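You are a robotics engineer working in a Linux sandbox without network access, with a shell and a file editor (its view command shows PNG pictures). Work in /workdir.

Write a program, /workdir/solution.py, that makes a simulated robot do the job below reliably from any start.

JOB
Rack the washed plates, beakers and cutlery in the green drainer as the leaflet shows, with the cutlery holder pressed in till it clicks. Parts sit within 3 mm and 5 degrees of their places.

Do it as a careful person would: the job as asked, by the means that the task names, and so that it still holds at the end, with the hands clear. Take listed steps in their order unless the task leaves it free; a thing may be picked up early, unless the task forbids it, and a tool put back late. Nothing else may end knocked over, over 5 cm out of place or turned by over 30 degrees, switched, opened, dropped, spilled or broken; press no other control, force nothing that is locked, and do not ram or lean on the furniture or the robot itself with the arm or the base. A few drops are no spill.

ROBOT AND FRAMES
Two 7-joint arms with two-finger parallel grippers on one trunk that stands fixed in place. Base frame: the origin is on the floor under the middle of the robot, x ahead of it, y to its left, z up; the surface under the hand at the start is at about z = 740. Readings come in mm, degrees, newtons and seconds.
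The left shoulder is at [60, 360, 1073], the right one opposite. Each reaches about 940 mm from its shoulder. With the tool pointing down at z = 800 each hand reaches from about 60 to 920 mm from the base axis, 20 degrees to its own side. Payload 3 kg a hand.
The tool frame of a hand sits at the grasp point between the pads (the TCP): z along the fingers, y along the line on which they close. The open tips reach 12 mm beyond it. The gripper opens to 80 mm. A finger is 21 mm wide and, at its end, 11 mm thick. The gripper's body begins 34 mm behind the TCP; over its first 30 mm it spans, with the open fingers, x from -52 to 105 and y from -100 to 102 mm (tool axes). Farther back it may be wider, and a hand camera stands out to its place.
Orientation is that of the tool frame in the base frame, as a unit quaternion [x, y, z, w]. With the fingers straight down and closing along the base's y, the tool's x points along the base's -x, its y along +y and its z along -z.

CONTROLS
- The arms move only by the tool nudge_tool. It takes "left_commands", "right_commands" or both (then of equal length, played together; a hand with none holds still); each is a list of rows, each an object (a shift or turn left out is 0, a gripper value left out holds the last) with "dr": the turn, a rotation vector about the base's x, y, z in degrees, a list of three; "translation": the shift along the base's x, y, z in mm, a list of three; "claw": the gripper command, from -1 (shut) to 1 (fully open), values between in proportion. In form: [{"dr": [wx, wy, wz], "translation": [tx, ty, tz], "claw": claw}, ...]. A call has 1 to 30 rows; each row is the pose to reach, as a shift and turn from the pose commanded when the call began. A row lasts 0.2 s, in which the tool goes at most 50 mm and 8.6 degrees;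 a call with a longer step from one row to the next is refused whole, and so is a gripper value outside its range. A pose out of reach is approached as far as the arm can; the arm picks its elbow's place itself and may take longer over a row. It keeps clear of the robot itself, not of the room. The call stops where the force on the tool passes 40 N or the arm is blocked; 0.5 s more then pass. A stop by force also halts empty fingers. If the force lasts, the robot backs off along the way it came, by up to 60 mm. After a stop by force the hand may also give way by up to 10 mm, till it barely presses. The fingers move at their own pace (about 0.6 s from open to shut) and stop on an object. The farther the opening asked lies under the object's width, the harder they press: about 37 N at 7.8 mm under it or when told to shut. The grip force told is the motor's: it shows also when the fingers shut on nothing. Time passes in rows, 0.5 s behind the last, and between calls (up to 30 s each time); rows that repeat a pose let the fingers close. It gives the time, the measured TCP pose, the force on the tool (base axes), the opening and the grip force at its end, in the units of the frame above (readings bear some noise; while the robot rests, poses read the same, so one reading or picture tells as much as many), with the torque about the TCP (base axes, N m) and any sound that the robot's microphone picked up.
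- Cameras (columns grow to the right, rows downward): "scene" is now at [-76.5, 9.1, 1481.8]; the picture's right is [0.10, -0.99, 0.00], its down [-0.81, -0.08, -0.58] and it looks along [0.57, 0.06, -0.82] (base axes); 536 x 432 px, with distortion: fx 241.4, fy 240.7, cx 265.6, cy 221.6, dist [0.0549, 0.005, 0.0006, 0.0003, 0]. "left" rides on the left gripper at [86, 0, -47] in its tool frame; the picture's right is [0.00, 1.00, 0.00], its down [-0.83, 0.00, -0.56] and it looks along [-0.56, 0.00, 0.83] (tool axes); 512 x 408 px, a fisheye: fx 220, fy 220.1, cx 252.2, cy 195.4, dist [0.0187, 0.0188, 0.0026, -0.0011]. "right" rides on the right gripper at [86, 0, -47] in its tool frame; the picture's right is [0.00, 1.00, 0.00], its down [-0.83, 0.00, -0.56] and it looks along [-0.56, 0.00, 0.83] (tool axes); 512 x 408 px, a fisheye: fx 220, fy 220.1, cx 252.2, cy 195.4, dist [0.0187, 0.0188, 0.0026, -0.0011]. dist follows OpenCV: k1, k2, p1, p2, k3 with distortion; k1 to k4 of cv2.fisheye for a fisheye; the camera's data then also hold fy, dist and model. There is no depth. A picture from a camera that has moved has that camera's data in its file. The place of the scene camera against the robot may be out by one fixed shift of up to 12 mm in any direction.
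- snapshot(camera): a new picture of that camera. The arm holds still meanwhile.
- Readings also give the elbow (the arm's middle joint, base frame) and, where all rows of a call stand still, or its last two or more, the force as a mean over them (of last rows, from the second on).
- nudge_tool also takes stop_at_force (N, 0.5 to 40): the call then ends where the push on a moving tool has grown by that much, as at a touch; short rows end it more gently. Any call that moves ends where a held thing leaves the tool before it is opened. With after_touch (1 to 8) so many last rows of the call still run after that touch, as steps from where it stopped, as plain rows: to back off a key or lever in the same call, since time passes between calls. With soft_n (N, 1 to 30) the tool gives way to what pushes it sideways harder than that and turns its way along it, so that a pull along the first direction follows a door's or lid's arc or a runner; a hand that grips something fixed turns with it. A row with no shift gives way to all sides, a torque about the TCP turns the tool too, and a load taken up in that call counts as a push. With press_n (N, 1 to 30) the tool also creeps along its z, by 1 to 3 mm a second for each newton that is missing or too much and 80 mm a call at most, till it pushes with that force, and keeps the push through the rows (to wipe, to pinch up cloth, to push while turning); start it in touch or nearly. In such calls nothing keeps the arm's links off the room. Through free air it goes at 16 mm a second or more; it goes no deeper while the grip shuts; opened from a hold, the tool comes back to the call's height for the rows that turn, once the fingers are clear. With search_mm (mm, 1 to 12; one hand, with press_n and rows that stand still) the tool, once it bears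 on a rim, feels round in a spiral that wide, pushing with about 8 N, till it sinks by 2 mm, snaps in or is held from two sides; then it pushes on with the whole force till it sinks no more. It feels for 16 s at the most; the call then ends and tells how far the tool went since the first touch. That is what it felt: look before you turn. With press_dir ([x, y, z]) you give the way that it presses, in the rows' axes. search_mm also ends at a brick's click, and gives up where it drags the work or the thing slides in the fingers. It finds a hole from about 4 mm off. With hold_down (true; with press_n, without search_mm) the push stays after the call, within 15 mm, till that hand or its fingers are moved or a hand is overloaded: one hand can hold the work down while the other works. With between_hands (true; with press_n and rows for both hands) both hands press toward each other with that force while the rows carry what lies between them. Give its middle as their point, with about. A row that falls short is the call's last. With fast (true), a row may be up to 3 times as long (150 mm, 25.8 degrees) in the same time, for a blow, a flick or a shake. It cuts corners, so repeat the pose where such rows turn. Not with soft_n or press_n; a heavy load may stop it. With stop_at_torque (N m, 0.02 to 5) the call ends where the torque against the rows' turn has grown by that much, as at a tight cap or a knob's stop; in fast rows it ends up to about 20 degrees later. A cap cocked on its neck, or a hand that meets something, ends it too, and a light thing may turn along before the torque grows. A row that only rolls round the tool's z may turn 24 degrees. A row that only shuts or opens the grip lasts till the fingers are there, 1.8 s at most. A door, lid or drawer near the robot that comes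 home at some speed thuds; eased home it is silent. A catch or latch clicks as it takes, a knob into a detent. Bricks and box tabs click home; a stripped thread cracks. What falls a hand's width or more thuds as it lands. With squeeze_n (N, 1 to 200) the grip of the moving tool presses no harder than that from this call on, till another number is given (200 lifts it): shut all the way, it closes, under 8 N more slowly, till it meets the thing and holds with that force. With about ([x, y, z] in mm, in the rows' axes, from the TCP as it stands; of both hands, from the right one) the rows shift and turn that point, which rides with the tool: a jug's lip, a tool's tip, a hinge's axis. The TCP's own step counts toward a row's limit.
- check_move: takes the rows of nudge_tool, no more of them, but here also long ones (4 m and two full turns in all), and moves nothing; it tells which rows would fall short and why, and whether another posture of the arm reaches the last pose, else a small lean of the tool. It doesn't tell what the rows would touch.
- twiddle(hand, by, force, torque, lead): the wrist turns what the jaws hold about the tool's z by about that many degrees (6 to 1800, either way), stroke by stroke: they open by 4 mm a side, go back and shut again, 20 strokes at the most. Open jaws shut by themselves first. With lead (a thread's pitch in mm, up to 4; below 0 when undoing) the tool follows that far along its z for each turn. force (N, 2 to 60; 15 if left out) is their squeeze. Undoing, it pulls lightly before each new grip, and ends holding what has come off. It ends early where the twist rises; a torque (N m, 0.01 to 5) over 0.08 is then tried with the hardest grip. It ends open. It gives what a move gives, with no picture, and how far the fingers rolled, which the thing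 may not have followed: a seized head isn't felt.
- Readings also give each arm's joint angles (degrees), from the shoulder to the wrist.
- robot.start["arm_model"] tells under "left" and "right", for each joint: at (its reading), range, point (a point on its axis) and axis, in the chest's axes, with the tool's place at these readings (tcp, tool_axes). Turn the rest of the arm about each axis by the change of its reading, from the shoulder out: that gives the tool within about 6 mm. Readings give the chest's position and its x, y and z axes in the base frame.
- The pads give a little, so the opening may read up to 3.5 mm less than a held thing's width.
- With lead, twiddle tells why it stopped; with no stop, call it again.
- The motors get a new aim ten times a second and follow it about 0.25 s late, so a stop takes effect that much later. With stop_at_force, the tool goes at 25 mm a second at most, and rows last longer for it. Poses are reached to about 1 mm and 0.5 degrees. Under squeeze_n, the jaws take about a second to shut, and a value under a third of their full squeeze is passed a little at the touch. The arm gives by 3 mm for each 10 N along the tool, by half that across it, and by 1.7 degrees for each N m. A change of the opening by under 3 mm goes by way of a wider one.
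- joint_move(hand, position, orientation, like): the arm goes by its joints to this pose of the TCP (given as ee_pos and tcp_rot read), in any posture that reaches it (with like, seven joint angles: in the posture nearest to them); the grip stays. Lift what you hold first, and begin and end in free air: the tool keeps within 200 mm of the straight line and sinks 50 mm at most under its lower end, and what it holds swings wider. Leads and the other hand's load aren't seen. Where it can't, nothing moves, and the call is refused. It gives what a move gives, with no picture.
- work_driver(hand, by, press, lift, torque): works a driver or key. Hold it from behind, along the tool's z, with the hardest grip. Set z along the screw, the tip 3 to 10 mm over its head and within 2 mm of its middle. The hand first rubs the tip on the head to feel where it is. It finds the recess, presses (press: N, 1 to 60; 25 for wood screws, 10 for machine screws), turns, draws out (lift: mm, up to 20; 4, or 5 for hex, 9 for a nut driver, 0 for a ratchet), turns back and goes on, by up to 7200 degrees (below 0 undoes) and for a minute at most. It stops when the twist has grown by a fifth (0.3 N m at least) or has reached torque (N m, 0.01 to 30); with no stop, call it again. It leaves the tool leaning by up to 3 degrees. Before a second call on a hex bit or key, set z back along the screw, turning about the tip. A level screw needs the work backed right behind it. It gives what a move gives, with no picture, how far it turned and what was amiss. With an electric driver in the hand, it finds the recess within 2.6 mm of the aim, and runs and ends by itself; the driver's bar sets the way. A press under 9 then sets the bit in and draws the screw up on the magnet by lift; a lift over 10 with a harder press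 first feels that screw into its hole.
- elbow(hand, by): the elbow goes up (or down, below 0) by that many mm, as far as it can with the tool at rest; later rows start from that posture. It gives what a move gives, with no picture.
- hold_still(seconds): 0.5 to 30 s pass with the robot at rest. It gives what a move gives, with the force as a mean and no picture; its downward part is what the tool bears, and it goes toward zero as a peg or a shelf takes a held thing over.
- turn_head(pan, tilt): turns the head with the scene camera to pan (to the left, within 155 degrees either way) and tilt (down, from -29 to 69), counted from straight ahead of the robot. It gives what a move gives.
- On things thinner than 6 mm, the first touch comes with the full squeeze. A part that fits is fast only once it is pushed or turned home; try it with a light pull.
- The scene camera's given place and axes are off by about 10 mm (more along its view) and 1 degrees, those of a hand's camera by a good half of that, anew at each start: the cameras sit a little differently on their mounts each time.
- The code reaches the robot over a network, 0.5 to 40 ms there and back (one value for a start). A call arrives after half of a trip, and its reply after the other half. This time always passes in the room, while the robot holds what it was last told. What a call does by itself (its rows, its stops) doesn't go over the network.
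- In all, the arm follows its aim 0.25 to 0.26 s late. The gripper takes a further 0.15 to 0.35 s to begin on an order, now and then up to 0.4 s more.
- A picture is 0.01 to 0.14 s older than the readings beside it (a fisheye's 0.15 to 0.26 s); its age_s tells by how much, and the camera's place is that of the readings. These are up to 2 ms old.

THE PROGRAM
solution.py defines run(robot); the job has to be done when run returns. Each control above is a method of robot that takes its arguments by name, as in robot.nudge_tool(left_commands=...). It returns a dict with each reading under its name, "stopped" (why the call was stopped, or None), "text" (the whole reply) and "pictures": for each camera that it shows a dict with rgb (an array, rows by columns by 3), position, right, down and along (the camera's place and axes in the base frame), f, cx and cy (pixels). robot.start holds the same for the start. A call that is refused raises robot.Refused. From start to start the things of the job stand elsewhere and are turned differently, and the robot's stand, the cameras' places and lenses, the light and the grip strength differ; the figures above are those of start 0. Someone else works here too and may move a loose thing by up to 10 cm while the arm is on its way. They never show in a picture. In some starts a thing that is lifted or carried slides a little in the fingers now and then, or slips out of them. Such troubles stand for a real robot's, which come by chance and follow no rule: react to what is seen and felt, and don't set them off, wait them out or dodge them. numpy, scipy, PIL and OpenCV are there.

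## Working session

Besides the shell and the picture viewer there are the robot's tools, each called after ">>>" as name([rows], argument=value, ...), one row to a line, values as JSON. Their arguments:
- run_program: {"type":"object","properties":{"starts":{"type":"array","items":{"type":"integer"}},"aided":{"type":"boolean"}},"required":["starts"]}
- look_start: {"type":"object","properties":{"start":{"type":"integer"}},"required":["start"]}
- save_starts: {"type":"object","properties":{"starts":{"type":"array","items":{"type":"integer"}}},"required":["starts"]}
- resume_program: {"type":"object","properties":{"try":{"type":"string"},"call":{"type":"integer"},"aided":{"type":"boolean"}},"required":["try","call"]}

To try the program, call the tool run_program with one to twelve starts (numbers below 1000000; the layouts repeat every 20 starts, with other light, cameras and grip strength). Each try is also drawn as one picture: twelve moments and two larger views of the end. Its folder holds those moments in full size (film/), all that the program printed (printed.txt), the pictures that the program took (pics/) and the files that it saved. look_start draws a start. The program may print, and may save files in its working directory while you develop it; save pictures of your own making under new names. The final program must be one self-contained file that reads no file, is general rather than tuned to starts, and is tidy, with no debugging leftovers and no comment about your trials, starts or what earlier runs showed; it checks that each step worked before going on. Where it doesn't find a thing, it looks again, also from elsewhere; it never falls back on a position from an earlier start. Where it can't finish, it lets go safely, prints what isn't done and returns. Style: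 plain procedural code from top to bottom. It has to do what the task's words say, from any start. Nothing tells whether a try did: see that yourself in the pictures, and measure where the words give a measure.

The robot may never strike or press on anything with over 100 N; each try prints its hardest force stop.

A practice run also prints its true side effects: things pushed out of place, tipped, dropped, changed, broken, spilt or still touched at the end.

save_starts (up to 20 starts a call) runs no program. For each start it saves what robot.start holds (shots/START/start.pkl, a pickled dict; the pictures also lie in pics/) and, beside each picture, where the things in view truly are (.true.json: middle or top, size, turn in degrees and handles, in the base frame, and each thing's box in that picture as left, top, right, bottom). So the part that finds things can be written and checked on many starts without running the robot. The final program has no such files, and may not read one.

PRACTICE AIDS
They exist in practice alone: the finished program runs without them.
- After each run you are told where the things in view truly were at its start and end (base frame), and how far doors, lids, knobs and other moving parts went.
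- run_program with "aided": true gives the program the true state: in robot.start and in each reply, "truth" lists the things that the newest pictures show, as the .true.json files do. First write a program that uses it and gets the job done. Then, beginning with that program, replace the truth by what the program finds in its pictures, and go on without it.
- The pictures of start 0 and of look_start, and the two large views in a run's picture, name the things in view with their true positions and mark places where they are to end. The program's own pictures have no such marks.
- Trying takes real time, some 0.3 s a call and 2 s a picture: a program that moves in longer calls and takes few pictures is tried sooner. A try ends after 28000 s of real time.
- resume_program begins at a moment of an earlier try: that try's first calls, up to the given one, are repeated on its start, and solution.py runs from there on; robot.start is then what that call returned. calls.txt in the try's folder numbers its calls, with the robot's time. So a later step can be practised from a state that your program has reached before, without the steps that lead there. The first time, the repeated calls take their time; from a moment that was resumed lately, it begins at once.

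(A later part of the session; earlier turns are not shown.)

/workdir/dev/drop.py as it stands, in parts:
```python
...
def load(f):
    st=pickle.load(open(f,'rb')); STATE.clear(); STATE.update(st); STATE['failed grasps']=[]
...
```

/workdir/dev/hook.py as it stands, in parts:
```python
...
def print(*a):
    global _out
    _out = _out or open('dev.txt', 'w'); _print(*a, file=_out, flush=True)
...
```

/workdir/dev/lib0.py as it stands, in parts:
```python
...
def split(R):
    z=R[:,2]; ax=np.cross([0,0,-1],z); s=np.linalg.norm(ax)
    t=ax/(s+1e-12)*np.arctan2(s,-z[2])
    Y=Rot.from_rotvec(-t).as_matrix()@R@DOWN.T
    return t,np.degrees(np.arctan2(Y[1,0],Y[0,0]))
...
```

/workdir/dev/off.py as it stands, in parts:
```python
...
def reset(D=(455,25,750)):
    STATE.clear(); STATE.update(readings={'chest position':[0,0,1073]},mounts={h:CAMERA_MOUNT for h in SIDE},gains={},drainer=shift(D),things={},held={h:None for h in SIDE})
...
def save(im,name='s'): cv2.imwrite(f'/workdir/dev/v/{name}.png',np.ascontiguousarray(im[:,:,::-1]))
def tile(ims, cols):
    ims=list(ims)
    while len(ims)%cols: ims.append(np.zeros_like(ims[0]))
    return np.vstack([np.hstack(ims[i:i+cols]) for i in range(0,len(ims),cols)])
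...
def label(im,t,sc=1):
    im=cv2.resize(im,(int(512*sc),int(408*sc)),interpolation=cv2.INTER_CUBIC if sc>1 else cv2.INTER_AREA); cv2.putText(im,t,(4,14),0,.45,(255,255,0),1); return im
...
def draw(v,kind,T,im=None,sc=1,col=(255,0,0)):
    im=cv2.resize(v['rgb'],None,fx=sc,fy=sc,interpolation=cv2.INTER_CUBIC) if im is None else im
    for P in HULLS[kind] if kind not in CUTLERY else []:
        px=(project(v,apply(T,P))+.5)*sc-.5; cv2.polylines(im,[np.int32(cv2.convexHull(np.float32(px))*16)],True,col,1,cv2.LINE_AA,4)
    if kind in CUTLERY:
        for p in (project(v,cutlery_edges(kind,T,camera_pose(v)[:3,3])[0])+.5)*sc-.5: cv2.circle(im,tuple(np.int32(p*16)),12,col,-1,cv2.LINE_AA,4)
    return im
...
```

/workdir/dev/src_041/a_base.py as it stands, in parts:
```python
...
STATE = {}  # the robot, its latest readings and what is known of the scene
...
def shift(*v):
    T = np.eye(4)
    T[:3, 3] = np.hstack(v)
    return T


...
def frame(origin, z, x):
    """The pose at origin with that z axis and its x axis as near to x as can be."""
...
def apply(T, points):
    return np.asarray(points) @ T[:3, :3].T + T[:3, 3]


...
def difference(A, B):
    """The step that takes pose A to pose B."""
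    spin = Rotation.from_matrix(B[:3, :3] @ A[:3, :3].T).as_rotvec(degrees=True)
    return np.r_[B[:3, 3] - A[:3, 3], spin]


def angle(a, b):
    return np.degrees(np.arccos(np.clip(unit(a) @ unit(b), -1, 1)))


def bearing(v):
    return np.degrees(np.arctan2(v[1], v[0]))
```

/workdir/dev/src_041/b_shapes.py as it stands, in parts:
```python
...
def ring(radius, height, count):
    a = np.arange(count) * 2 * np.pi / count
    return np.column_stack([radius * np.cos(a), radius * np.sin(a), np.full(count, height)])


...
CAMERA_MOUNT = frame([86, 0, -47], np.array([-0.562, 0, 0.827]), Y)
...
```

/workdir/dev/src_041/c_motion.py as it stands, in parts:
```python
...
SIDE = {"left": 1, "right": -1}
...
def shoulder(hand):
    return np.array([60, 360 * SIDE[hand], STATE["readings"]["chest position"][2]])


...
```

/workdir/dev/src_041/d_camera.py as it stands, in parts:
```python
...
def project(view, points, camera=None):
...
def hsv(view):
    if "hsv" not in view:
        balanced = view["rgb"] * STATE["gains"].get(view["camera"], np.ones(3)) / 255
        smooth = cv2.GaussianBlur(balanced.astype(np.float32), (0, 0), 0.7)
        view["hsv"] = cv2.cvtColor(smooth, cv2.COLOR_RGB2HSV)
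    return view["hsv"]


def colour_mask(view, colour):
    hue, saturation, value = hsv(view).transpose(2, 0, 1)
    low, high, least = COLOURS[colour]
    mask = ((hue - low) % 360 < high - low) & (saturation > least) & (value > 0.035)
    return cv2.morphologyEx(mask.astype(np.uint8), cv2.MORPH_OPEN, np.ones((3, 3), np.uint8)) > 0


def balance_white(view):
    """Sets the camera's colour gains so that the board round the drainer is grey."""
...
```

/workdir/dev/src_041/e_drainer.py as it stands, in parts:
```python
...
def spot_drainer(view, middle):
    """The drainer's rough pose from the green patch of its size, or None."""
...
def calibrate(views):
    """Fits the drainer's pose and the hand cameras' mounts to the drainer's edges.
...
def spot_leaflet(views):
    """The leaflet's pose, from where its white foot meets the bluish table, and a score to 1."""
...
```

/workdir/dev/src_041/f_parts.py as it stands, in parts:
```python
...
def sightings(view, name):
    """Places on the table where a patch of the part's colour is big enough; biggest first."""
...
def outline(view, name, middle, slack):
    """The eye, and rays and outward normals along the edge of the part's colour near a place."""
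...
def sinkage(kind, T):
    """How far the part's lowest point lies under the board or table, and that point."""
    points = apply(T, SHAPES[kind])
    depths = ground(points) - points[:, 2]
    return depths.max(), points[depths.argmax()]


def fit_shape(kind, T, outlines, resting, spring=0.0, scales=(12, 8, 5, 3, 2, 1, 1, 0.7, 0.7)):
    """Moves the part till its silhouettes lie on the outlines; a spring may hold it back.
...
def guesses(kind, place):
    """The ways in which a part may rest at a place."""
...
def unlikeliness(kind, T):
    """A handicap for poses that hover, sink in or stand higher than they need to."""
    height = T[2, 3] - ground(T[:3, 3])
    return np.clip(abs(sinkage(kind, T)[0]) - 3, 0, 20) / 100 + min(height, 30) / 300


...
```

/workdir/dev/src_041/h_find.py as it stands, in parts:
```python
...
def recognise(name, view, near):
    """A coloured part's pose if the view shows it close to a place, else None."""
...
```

View /workdir/runs/042_start303/film.png

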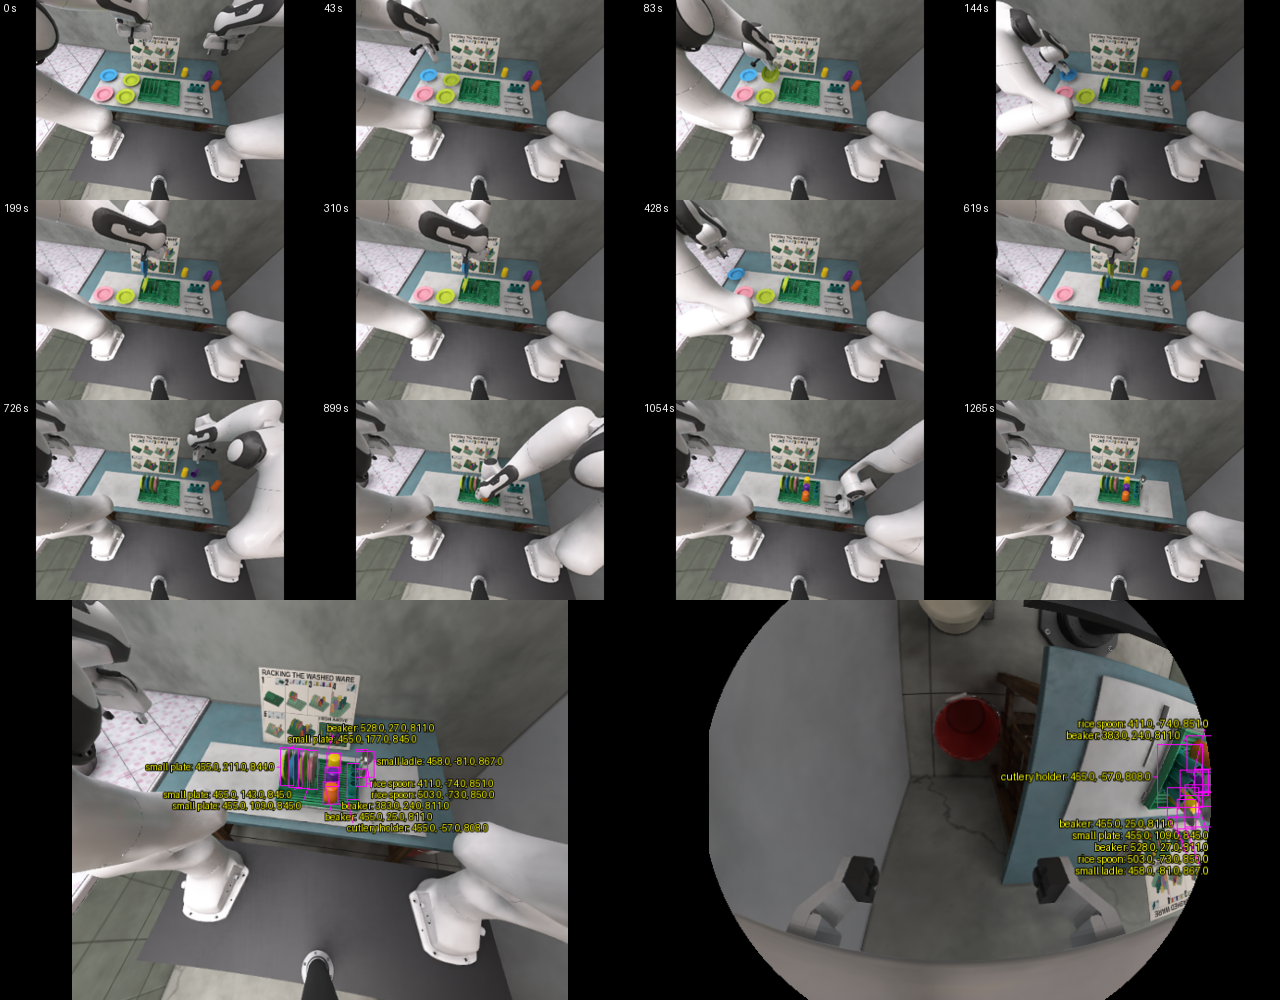

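View /workdir/runs/042_start304/film.png

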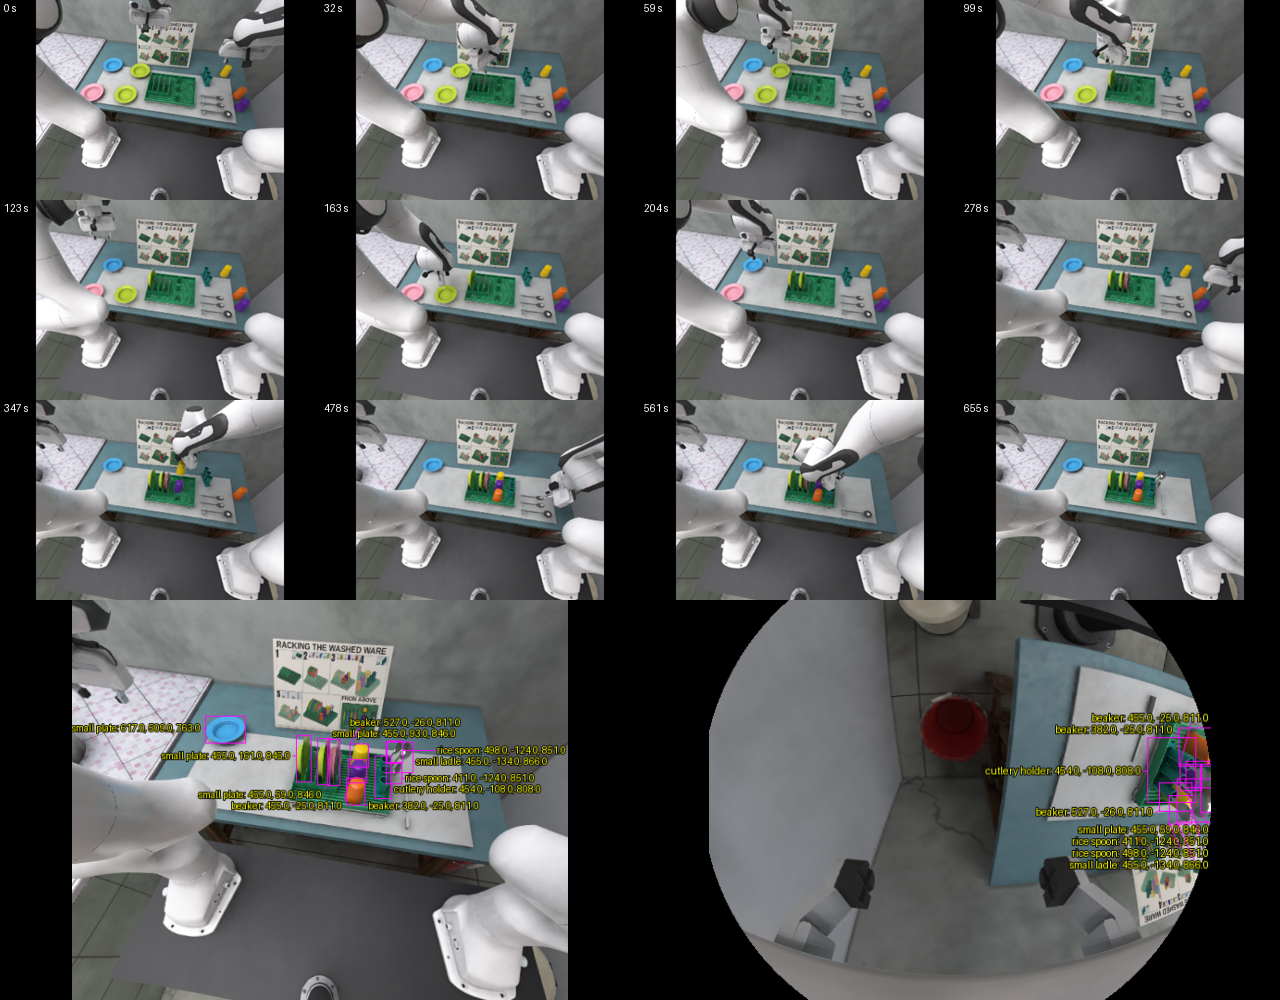

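```bash
cd /workdir; cat src/d_camera.py | sed -n 1,193p; cat dev/replay.py | head -30; ls runs/042_start303/pics/*.png | xargs -n1 basename | tr '\n' ' '; cat runs/042_start304/pics/094_left.json
```

```text
# ---------------------------------------------------------------- cameras

# Hue (lowest, highest) and least saturation, with the board taken as grey.
COLOURS = {"orange": (5, 36, 0.4), "yellow": (38, 62, 0.4), "lime": (54, 95, 0.3),
           "green": (125, 163, 0.4), "teal": (165, 187, 0.33), "blue": (190, 222, 0.42),
           "purple": (252, 300, 0.3), "pink": (315, 368, 0.1)}


def snap(camera):
    """A new picture, with the tool's pose and the opening for a hand's camera."""
    view = dict(call("snapshot", camera=camera)["pictures"][camera], camera=camera)
    if camera in SIDE:
        view.update(tool=tool_pose(camera), opening=float(reading(camera, "grip_width")))
    return view


def camera_pose(view):
    if view["camera"] in SIDE:
        return view["tool"] @ STATE["mounts"][view["camera"]]
    return frame(view["position"], np.array(view["along"]), view["right"])


def lens(view, slope):
    """How much the lens stretches at that angle (fisheye) or tangent off its axis."""
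    k, s = view["dist"], slope ** 2
    if view["model"] == "fisheye":
        return 1 + s * (k[0] + s * (k[1] + s * (k[2] + s * k[3])))
    return 1 + s * (k[0] + s * k[1])


def project(view, points, camera=None):
    q = apply(inv(camera_pose(view) if camera is None else camera), points)
    off = np.hypot(q[..., 0], q[..., 1]) + 1e-9
    slope = np.arctan2(off, q[..., 2])
    if view["model"] != "fisheye":
        slope = np.tan(np.minimum(slope, 1.5))
    scale = slope * lens(view, slope) / off
    return q[..., :2] * scale[..., None] * [view["f"], view["fy"]] + [view["cx"], view["cy"]]


def rays(view, pixels):
    q = (np.asarray(pixels, float) - [view["cx"], view["cy"]]) / [view["f"], view["fy"]]
    slope = off = np.linalg.norm(q, axis=-1, keepdims=True) + 1e-9
    for _ in range(8):
        slope = off / lens(view, slope)
    if view["model"] != "fisheye":
        slope = np.arctan(slope)
    local = np.concatenate([q / off * np.sin(slope), np.cos(slope)], axis=-1)
    return local @ camera_pose(view)[:3, :3].T


def on_level(view, pixels, height):
    """Where the rays through the pixels meet a level plane."""
    eye, d = camera_pose(view)[:3, 3], rays(view, pixels)
    return eye + d * (height - eye[2]) / np.minimum(d[..., 2:], -1e-3)


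def sample(image, pixels):
    if image.ndim == 3:
        return np.stack([sample(image[..., i], pixels) for i in range(3)], axis=-1)
    return map_coordinates(image, [pixels[..., 1], pixels[..., 0]], order=1, output=float)


def cover(view, shapes):
    """The pixels that the convex shapes cover."""
    mask = np.zeros(view["rgb"].shape[:2], np.uint8)
    for points in shapes:
        pixels = np.clip(project(view, points), -2000, 2000).astype(np.int32)
        cv2.fillConvexPoly(mask, cv2.convexHull(pixels), 1)
    return cv2.dilate(mask, np.ones((5, 5), np.uint8)) > 0


def in_sight(view, pixels):
    """Which pixels show the scene, and not the lens's rim or the camera's own hand."""
    free = np.all((pixels > 3) & (pixels < np.array(view["rgb"].shape[1::-1]) - 4), axis=-1)
    if view["camera"] in SIDE:
        free &= np.linalg.norm(pixels - [view["cx"], view["cy"]], axis=-1) < 240
        eye, d = camera_pose(view)[:3, 3], rays(view, pixels)
        for box, half in hand_boxes(view["opening"])[:7]:
            into = inv(view["tool"] @ box)
            walls = np.array([-1, 1])[:, None, None] * np.add(half, 2.5) - apply(into, eye)
            hits = walls / (d @ into[:3, :3].T + 1e-12)
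            free &= hits.min(0).max(-1) > hits.max(0).min(-1)
    return free


def hsv(view):
    if "hsv" not in view:
        balanced = view["rgb"] * STATE["gains"].get(view["camera"], np.ones(3)) / 255
        smooth = cv2.GaussianBlur(balanced.astype(np.float32), (0, 0), 0.7)
        view["hsv"] = cv2.cvtColor(smooth, cv2.COLOR_RGB2HSV)
    return view["hsv"]


def colour_mask(view, colour):
    hue, saturation, value = hsv(view).transpose(2, 0, 1)
    low, high, least = COLOURS[colour]
    mask = ((hue - low) % 360 < high - low) & (saturation > least) & (value > 0.035)
    return cv2.morphologyEx(mask.astype(np.uint8), cv2.MORPH_OPEN, np.ones((3, 3), np.uint8)) > 0


def balance_white(view):
    """Sets the camera's colour gains so that the board round the drainer is grey."""
    board = sheet([-165, -400, 0], [165, -400, 0], [-165, 500, 0])
    board = board[np.any(np.abs(board[:, :2]) > [145, 200], axis=1)]
    pixels = project(view, apply(STATE["drainer"], board))
    pixels = pixels[in_sight(view, pixels)].astype(int)
    colours = view["rgb"][pixels[:, 1], pixels[:, 0]].astype(float)
    colours = colours[(colours.max(1) < 245) & (colours.min(1) > 0.7 * colours.max(1))]
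    if len(colours) > 20:
        grey = np.median(colours / colours.mean(1, keepdims=True), axis=0)
        STATE["gains"][view["camera"]] = grey.mean() / grey
        view.pop("hsv", None)


def top_view(view, image, middle, size, scale):
    """The image laid out on the level plane through middle; rows run along x, columns along y."""
    steps = (np.arange(int(size / scale)) + 0.5) * scale - size / 2
    points = middle + steps[:, None, None] * X + steps[None, :, None] * Y
    return sample(image, project(view, points)), points


def viewpoint(hand, target, heading, dip, distance):
    """The tool pose whose camera looks at the target, toward a heading and dip below level."""
    T = turn(Z, heading) @ turn(Y, dip - 55.8) @ DOWN
    return shift(target - apply(T @ STATE["mounts"][hand], distance * Z)) @ T


def look(hand, target, heading, dip=65, distance=230):
    """A picture of the target from the nearest viewpoint that is free and in reach."""
    points = obstacles()
    changes = sorted(((a, b, c) for a in range(-180, 180, 20) for b in (0, -15, 15, -30)
                      for c in (0, 50, 100)), key=lambda v: abs(v[0]) + 2 * abs(v[1]) + v[2])
    for a, b, c in changes:
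        T = viewpoint(hand, target, heading + a, dip + b, distance + c)
        if comfort(hand, T) > 25 and is_free(hand, T, 80, points, 25):
            travel(hand, [T])
            if reading(hand, "grip_width") < 68 and not STATE["held"][hand]:
                set_opening(hand, 80)
            return snap(hand)
    raise RuntimeError(f"the {hand} camera cannot be brought to the place")


def find_edges(view, image, pixels, across, reach, strength):
    """Searches from each pixel along its normal for the strongest edge within reach.

    strength turns the image's profiles into scores. Gives the pixels found and their scores,
    which are zero where there is no edge in sight.
    """
    offsets = np.arange(-reach - 3, reach + 3.1, 0.25)
    probes = pixels[:, None] + across[:, None] * offsets[:, None]
    along = across[:, None, ::-1] * [1, -1]
    scores = strength(sum(sample(image, probes + k * along) for k in (-1, 0, 1)) / 3)[:, 12:-12]
    best = np.clip(scores.argmax(1), 1, scores.shape[1] - 2)
    a, b, c = (scores[np.arange(len(pixels)), best + k] for k in (-1, 0, 1))
    peak = offsets[best + 12] + np.clip((a - c) / (a - 2 * b + c - 1e-9), -1, 1) / 8
    found = pixels + across * peak[:, None]
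    return found, b * (b >= np.maximum(a, c)) * in_sight(view, found)


def project_edges(view, points, tangents):
    """The pixels of points on model edges, and the edges' normals in the picture."""
    pixels = project(view, points)
    return pixels, unit(project(view, points + tangents) - pixels)[..., ::-1] * [-1, 1]


def step_down(profiles):
    return -4 * gaussian_filter1d(profiles, 3, axis=1, order=1)


def ridge(profiles):
    return -16 * gaussian_filter1d(profiles, 6, axis=1, order=2)


def colour_step(profiles):
    """The change from the colour at each profile's start toward that at its end."""
    way = unit(profiles[:, -12:-4].mean(1) - profiles[:, 4:12].mean(1))
    return -step_down((profiles * way[:, None]).sum(2))


def match_maps(image, grid, points, weights, yaws, doubled=False):
    """For each yaw, how well a pattern of weighted points fits at each place of a top view.

    With doubled, image and weights are complex and stand for edges, by twice their angle.
    """
    scale, spectrum, maps = grid[1, 0, 0] - grid[0, 0, 0], fft2(image), []
    for yaw in yaws:
        pattern = np.zeros(image.shape, complex)
        cells = np.round(apply(turn(Z, yaw), points)[:, :2] / scale).astype(int)
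        np.add.at(pattern, tuple(cells.T), weights * np.exp(2j * np.radians(yaw) * doubled))
        maps.append(ifft2(spectrum * fft2(pattern).conj()).real)
    return np.array(maps)
exec(open('/workdir/dev/off.py').read())
np.set_printoptions(precision=0,suppress=True,linewidth=200)
src=open('/workdir/dev/src_038/c_motion.py').read(); a=src.index('def across('); exec(src[a:src.index('def swing_to')].replace('across(','across0('))
reset(); BP=box_points(hand_boxes(80))
def stats(h,path):
    Q=np.vstack([np.linspace(a,b,8) for a,b in zip(path,path[1:])]); P=np.vstack([apply(links(h,q)[1],BP) for q in Q]); H=skyline(30)
    return np.array([len(path)-1,np.linalg.norm((P-shoulder(h))[:,:2],axis=1).min(),max(inward_lean(h,q) for q in Q),min(headroom(h,q,H) for q in Q),P[:,0].max(),P[:,2].max()])
n=d=0
for f in sorted(glob.glob(f'/workdir/runs/{sys.argv[1]}/log.pkl')):
    L=pickle.load(open(f,'rb')); V=pickle.load(open(f.replace('log','views'),'rb')); first=None
    for i,l in enumerate(L):
        if 'change_posture' in l['where']:
            if first is None: first=i
            if l['where'].startswith('send<follow<change_posture') and (i+1==len(L) or not L[i+1]['where'].startswith('send<follow<change_posture')):
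                A,B=L[max(first-1,0)]['rd'],l['rd']; first=None
                h=max(SIDE,key=lambda h:np.abs(np.subtract(A[h+'_joint angles'],B[h+'_joint angles'])).max())
                v=[v for v in V if v['call']<=i]
                if not v: continue
                restore(v[-1]); STATE['held']=l['held']
                if l['held'][h]: STATE['things'].pop(l['held'][h]['name'],None)
                s,g=np.array(A[h+'_joint angles']),np.array(B[h+'_joint angles'])
                s,g=raised(h,s,20)[-1],raised(h,g,20)[-1]
                p0,p1=[s]+across0(h,s,g),[s]+across(h,s,g); n+=1
                if len(p0)!=len(p1) or np.abs(np.array(p0)-p1).max()>2:
                    d+=1; print(f.split('/')[3][-3:],i+1,h[0],(l['tag'] or '')[:12],stats(h,p0),'->',stats(h,p1),s,g)
        else: first=None
print(n,d)
000_left.png 000_right.png 000_scene.png 006_scene.png 011_right.png 014_right.png 018_right.png 021_right.png 030_left.png 034_left.png 037_left.png 046_right.png 054_left.png 060_left.png 074_left.png 081_left.png 085_left.png 088_left.png 095_left.png 098_left.png 104_left.png 110_left.png 131_left.png 137_left.png 150_left.png 157_left.png 165_left.png 180_left.png 185_left.png 199_left.png 206_left.png 214_left.png 228_left.png 233_left.png 248_left.png 255_left.png 262_left.png 277_left.png 282_left.png 295_left.png 300_left.png 314_left.png 321_left.png 329_left.png 343_left.png 348_left.png 364_left.png 370_left.png 383_left.png 391_left.png 404_left.png 408_left.png 413_left.png 430_left.png 445_left.png 449_left.png 455_left.png 473_left.png 483_left.png 486_left.png 491_left.png 505_left.png 514_left.png 517_left.png 524_right.png 527_right.png 531_right.png 536_right.png 548_right.png 552_right.png 557_right.png 572_right.png 583_right.png 588_right.png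 598_right.png 608_right.png 611_right.png 617_right.png 627_right.png 640_right.png 643_right.png 648_right.png 659_right.png 672_right.png 675_right.png 678_right.png 685_left.png 690_right.png 695_right.png 708_right.png 728_right.png 731_right.png 738_left.png 744_right.png 750_right.png 765_right.png 769_right.png 785_right.png 791_right.png 803_right.png 809_right.png 817_right.png 821_right.png 827_right.png 843_right.png 852_right.png 859_right.png 864_right.png 870_right.png 882_right.png 887_right.png 895_right.png 898_right.png 901_right.png 908_left.png {"position": [577.4, 490.3, 994.9], "right": [-0.2367, 0.9716, -0.0044], "down": [0.9371, 0.2295, 0.263], "along": [0.2566, 0.0581, -0.9648], "f": 220.0, "cx": 252.2, "cy": 195.4, "fy": 220.1, "dist": [0.0187, 0.0188, 0.0026, -0.0011], "model": "fisheye", "age_s": 0.238}
```

```bash
cd /workdir; python - <<'E'
import cv2,numpy as np
def t(run,names,cols,out):
    ims=[]
    for n in names:
        im=cv2.resize(cv2.imread(f'runs/{run}/pics/{n}.png'),(512,408)); cv2.putText(im,n,(4,16),0,.55,(0,255,255),1); ims.append(im)
    while len(ims)%cols: ims.append(ims[0]*0)
    cv2.imwrite(out,np.vstack([np.hstack(ims[i:i+cols]) for i in range(0,len(ims),cols)]))
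t('042_start304',['094_left','100_left','106_left','112_left','116_left','121_left'],3,'dev/v/s.png')
E
```

```text
(no output)
```

View /workdir/dev/v/s.png

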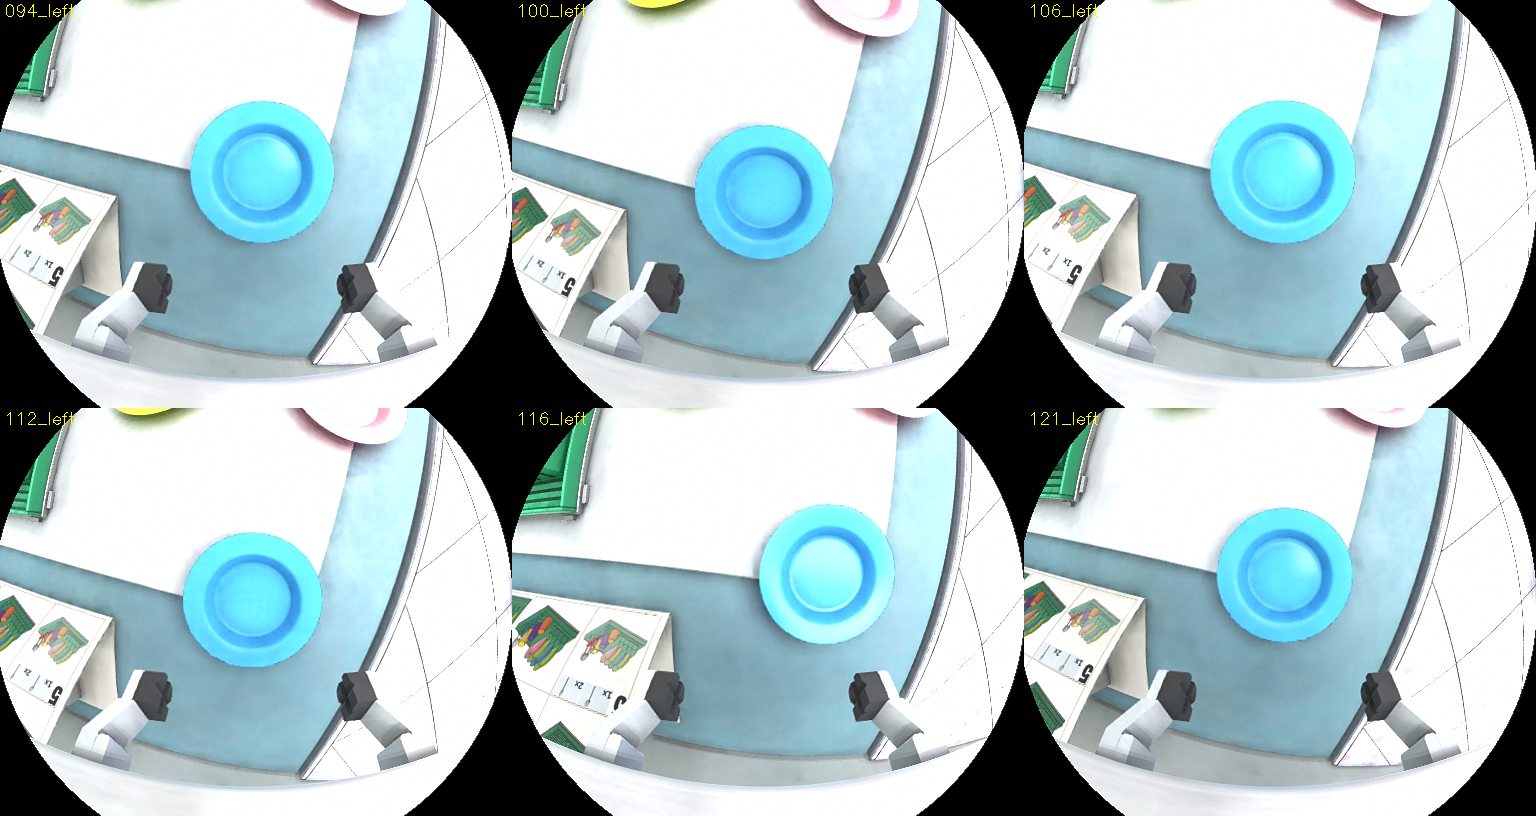

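```bash
cd /workdir; sed -n 60,132p src/e_drainer.py; sed -n 1,100p runs/042_start304/calls.txt | grep -c .
```

```text
    """
    start, x = STATE["drainer"], np.zeros(18)
    spread = np.r_[30, 30, 0.5, 10, np.tile([10, 10, 10, 1, 1, 1, 0.3], 2)]

    def adopt(x):
        own = dict(zip(SIDE, x[4:].reshape(2, 7)))
        STATE["mounts"] = {hand: moved(CAMERA_MOUNT, v[:6]) for hand, v in own.items()}
        STATE["drainer"] = moved(start, np.r_[x[:3], 0, 0, x[3]])
        return [((project(view, apply(STATE["drainer"], points)) - pixels) * normals).sum(1)
                + on_rim * own[view["camera"]][6]
                for view, (points, pixels, normals, on_rim) in zip(views, pairs)]

    for reach, scale in ((40, 4), (20, 2), (8, 1), (3, 0.5), (3, 0.4), (3, 0.4)):
        pairs = [drainer_edges(view, reach) for view in views]
        x = least_squares(lambda x: np.concatenate(adopt(x) + [scale * x / spread]), x,
                          loss="cauchy", f_scale=scale, x_scale=spread, max_nfev=15).x
        errors = adopt(x)
    return all((np.abs(e) < 0.7).sum() > max(30, 0.6 * len(e)) for e in errors)


def spot_leaflet(views):
    """The leaflet's pose, from where its white foot meets the bluish table, and a score to 1."""
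    D, table = STATE["drainer"], 0
    for view in views:
        red, _, blue = (view["rgb"] * STATE["gains"].get(view["camera"], 1)).transpose(2, 0, 1)
        tint = np.clip((blue - red) / (blue + red + 20) / 0.07, 0, 1)
        seen, grid = top_view(view, tint, apply(D, [250, 50, -BOARD_THICKNESS]), 900, 2.5)
        table = np.maximum(table, seen)
    table *= np.abs(apply(inv(D), grid)[..., 0] - 270) < 110
    strips = [(-2, -208, 208, 1), (9, -208, 208, -1), (9, -240, -214, 0.3), (9, 214, 240, 0.3)]
    points = [line([x, a, 0], [x, b, 0], 2.5) for x, a, b, _ in strips]
    weights = np.concatenate([np.full(len(p), s[3] / len(p)) for p, s in zip(points, strips)])
    scores = match_maps(table, grid, np.vstack(points), weights, range(-15, 16))
    yaw, row, column = np.unravel_index(scores.argmax(), scores.shape)
    return shift(grid[row, column]) @ turn(Z, yaw - 15), scores.max() / 1.6


def find_drainer():
    """Finds the drainer, and calibrates both hand cameras on it."""
    for hand in SIDE:
        park(hand)
    scene = snap("scene")
    rough = spot_drainer(scene, [500, 0])
    places = [[480, y, 780] for y in (0, -200, 200)]
    if rough is not None:
        places.insert(0, rough[:3, 3] + 30 * Z)
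    for place in places:
        first = look("right", np.array(place), 0, 85, 290)
        D = spot_drainer(first, place[:2])
        if D is None:
            continue
        STATE["drainer"], views = D, [first]
        STATE["things"]["drainer"] = ("drainer", D)
        for hand in ("right", "left"):
            for heading, dip in ((60, 80), (0, 62), (-100, 62)):
                views.append(look(hand, D[:3, 3] + 25 * Z, heading * SIDE[hand], dip, 270))
        if calibrate(views):
            STATE["things"]["drainer"] = ("drainer", STATE["drainer"])
            for view in (scene, views[0], views[4]):
                balance_white(view)
            return scene, views
        STATE["mounts"] = {hand: CAMERA_MOUNT for hand in SIDE}
    raise RuntimeError("the drainer was not found")


def find_leaflet(views):
    """Notes the leaflet as a thing to keep clear of."""
    T, score = spot_leaflet(views)
    for y in (0, 200):
        if score < 0.5:
            views = views + [look("left", apply(STATE["drainer"], [230, y, 0]), 0, 55, 380)]
            T, score = spot_leaflet(views)
    STATE["things"]["leaflet"] = ("leaflet", T)
100
```

```bash
cd /workdir; cat >> dev/off.py <<'E'
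def raw(run):
    """views of a run without the hook, by call number"""
    V={}
    for f in sorted(glob.glob(f'/workdir/runs/{run}/pics/*.png')):
        n,c=f.split('/')[-1][:-4].split('_'); v=json.load(open(f[:-3]+'json')); v.update(camera=c,rgb=cv2.imread(f)[:,:,::-1].copy(),opening=80.,call=int(n))
        v.setdefault('model','pinhole')
        if c in SIDE: v['tool']=frame(v['position'],np.array(v['along']),v['right'])@inv(CAMERA_MOUNT)
        if int(n): V[int(n)]=v
    return V
def rawsetup(run):
    V=raw(run); L=list(V.values()); reset(); STATE.update(racked=set()); STATE['last seen']={}; STATE['failed grasps']=[]
    STATE['drainer']=spot_drainer(L[1],L[1]['tool'][:2,3]); ok=calibrate(L[1:8]); [balance_white(L[i]) for i in (0,1,5)]
    STATE['things']['drainer']=('drainer',STATE['drainer']); STATE['things']['leaflet']=('leaflet',spot_leaflet(L[1:8])[0])
    for h in SIDE: STATE['things'][h+' pedestal']=('pedestal',shift(shoulder(h)))
    print(run,ok,STATE['drainer'][:3,3],round(bearing(STATE['drainer'][:3,0]),2),[difference(CAMERA_MOUNT,STATE['mounts'][h]).round(1) for h in SIDE],STATE['gains']); return V
E
cat > dev/q1.py <<'E'
exec(open('/workdir/dev/off.py').read())
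V=rawsetup('042_start304'); ims=[]
for n in (94,100,106,112,116,121):
    v=V[n]; name='blue plate'; place=np.array([617,509,775.])
    s=sightings(v,name); T=recognise(name,v,place)
    print(n,[p.round() for p in s],None if T is None else (T[:3,3],angle(T[:3,2],Z)))
    if s:
        p=min(s,key=lambda p:np.linalg.norm(p-place)); eye,d,o=outline(v,name,p,25)
        for G in guesses('plate',p)[:3]:
            P,sh=fit_shape('plate',G,[(eye,d[::3],o[::3])],True); print('    ',P[:3,3],round(angle(P[:3,2],Z)),round(sh,2),round(unlikeliness('plate',P),3),round(sinkage('plate',P)[0],1))
    im=v['rgb'].copy(); im[colour_mask(v,'blue')]//=2
    if T is not None: im=draw(v,'plate',T,im)
    ims.append(label(im,str(n)))
save(tile(ims,3))
E
python dev/q1.py
```

```text
042_start304 True [454.81  25.44 753.45] -0.14 [array([-1. , -1.1, -1.8, -0.1, -0.5, -0.4]), array([-2.9,  0.2, -2.1, -0.4, -0.2,  0.7])] {'scene': array([1.01, 1.  , 0.99]), 'right': array([1., 1., 1.]), 'left': array([1.02, 1.  , 0.98])}
94 [array([615., 510., 778.]), array([678., 500., 778.])] None
     [611.87 519.32 792.93] 47 0.18 0.1 -0.0
     [631.44 517.99 822.12] 123 0.19 0.1 0.7
     [593.49 498.26 814.34] 61 0.2 0.1 0.0
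100 [array([630., 506., 778.])] (array([639.8 , 506.9 , 773.12]), np.float64(166.44687476760149))
     [628.64 514.6  771.18] 20 0.54 0.059 0.0
     [639.91 507.61 772.93] 167 0.65 0.098 0.0
     [629.38 512.59 772.29] 21 0.51 0.063 0.0
106 [array([615., 510., 778.])] None
     [615.3  500.76 826.39] 82 0.22 0.1 0.0
     [629.79 513.98 820.86] 125 0.28 0.1 0.0
     [634.52 519.26 803.51] 55 0.15 0.1 0.0
112 [array([628., 508., 778.])] None
     [631.15 515.65 772.43] 24 0.25 0.063 0.0
     [640.31 508.35 773.17] 166 0.41 0.099 -0.0
     [630.68 510.36 777.11] 24 0.28 0.079 -0.0
116 [array([615., 509., 778.])] (array([642.98, 505.58, 789.17]), np.float64(156.08687294547255))
     [636.99 486.55 782.63] 32 0.4 0.1 0.0
     [642.74 507.52 791.36] 156 0.62 0.1 -0.0
     [635.82 518.2  784.67] 35 0.24 0.1 0.0
121 [array([628., 507., 778.])] None
     [611.34 516.9  792.26] 45 0.21 0.1 0.0
     [638.95 516.75 782.88] 158 0.33 0.1 0.0
     [630.56 514.38 773.46] 26 0.29 0.067 0.0
```

View /workdir/dev/v/s.png

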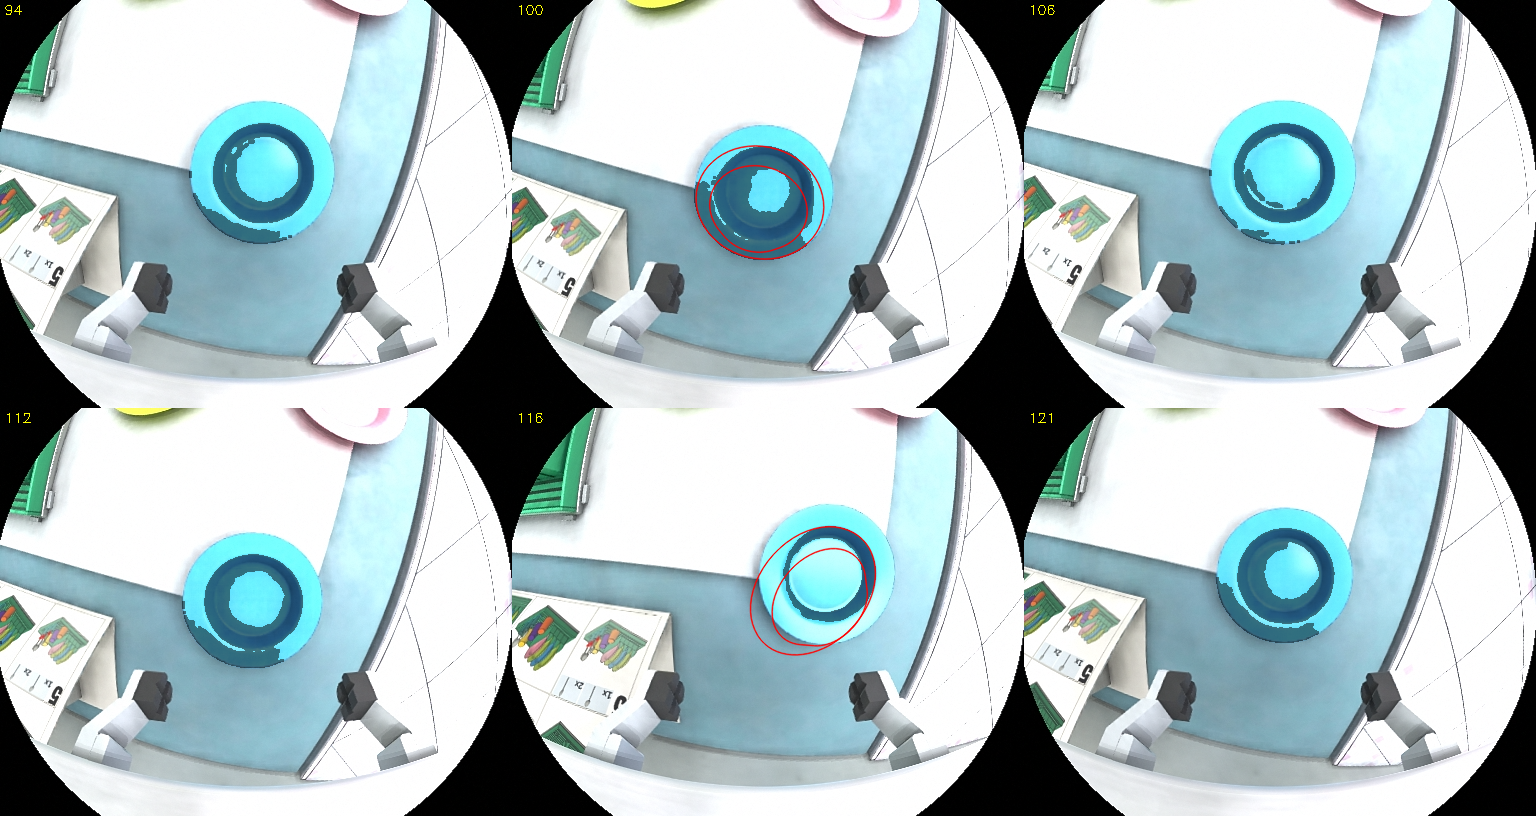

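```bash
cd /workdir; cat > dev/q2.py <<'E'
exec(open('/workdir/dev/off.py').read())
np.set_printoptions(precision=2,suppress=True,linewidth=200)
V=rawsetup('042_start304')
for n in (94,116):
    v=V[n]; T=shift(617,509,766)
    for r,z in ((0,-11),(25,-11),(49,-2),(66,10),(72,12),(85,-20)):
        px=project(v,apply(T,ring(r,z,6))).round().astype(int)
        print(n,r,[(tuple(int(c) for c in v['rgb'][y,x]),int(hsv(v)[y,x,0]),round(float(hsv(v)[y,x,1]),2)) for x,y in px[:4]])
ims=[]
for n in [k for k in V if V[k]['camera']=='left' and (k<94 or 134<=k<=260)][3:]:
    v=V[n]; im=v['rgb'].copy()
    for c,col in (('pink',(255,0,0)),('lime',(0,0,255)),('blue',(0,0,0))):
        cs=cv2.findContours(np.uint8(colour_mask(v,c)),cv2.RETR_LIST,cv2.CHAIN_APPROX_NONE)[0]; cv2.drawContours(im,cs,-1,col,1)
    ims.append(label(im,str(n),.75))
save(tile(ims[:16],4))
E
python dev/q2.py
```

```text
042_start304 True [454.81  25.44 753.45] -0.14 [array([-1. , -1.1, -1.8, -0.1, -0.5, -0.4]), array([-2.9,  0.2, -2.1, -0.4, -0.2,  0.7])] {'scene': array([1.01, 1.  , 0.99]), 'right': array([1., 1., 1.]), 'left': array([1.02, 1.  , 0.98])}
94 0 [((111, 246, 255), 182, 0.55), ((111, 246, 255), 182, 0.55), ((111, 246, 255), 182, 0.55), ((111, 246, 255), 182, 0.55)]
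94 25 [((104, 235, 255), 186, 0.58), ((111, 244, 255), 184, 0.55), ((141, 255, 255), 178, 0.44), ((118, 249, 254), 180, 0.51)]
94 49 [((76, 188, 254), 201, 0.69), ((66, 165, 243), 205, 0.72), ((61, 156, 230), 206, 0.72), ((66, 168, 245), 205, 0.72)]
94 66 [((100, 222, 255), 192, 0.6), ((111, 246, 255), 182, 0.55), ((115, 253, 253), 178, 0.53), ((116, 254, 254), 178, 0.53)]
94 72 [((113, 225, 255), 192, 0.55), ((114, 248, 255), 182, 0.54), ((127, 254, 254), 178, 0.48), ((122, 255, 255), 178, 0.51)]
94 85 [((101, 223, 255), 191, 0.59), ((110, 247, 255), 181, 0.55), ((144, 255, 255), 180, 0.43), ((255, 255, 255), 21, 0.04)]
116 0 [((167, 255, 255), 177, 0.33), ((167, 255, 255), 177, 0.33), ((167, 255, 255), 177, 0.33), ((167, 255, 255), 177, 0.33)]
116 25 [((131, 255, 255), 178, 0.48), ((145, 255, 255), 177, 0.42), ((184, 255, 255), 176, 0.26), ((192, 254, 254), 176, 0.22)]
116 49 [((83, 210, 252), 194, 0.65), ((78, 190, 255), 201, 0.68), ((65, 166, 248), 206, 0.73), ((69, 175, 250), 204, 0.71)]
116 66 [((193, 255, 255), 176, 0.23), ((204, 254, 254), 175, 0.17), ((141, 254, 254), 178, 0.43), ((129, 255, 254), 178, 0.48)]
116 72 [((173, 255, 255), 177, 0.3), ((184, 255, 255), 177, 0.26), ((164, 254, 255), 177, 0.33), ((157, 255, 255), 177, 0.37)]
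116 85 [((169, 255, 255), 178, 0.31), ((207, 255, 255), 174, 0.17), ((145, 255, 255), 177, 0.41), ((254, 255, 255), 28, 0.03)]
```

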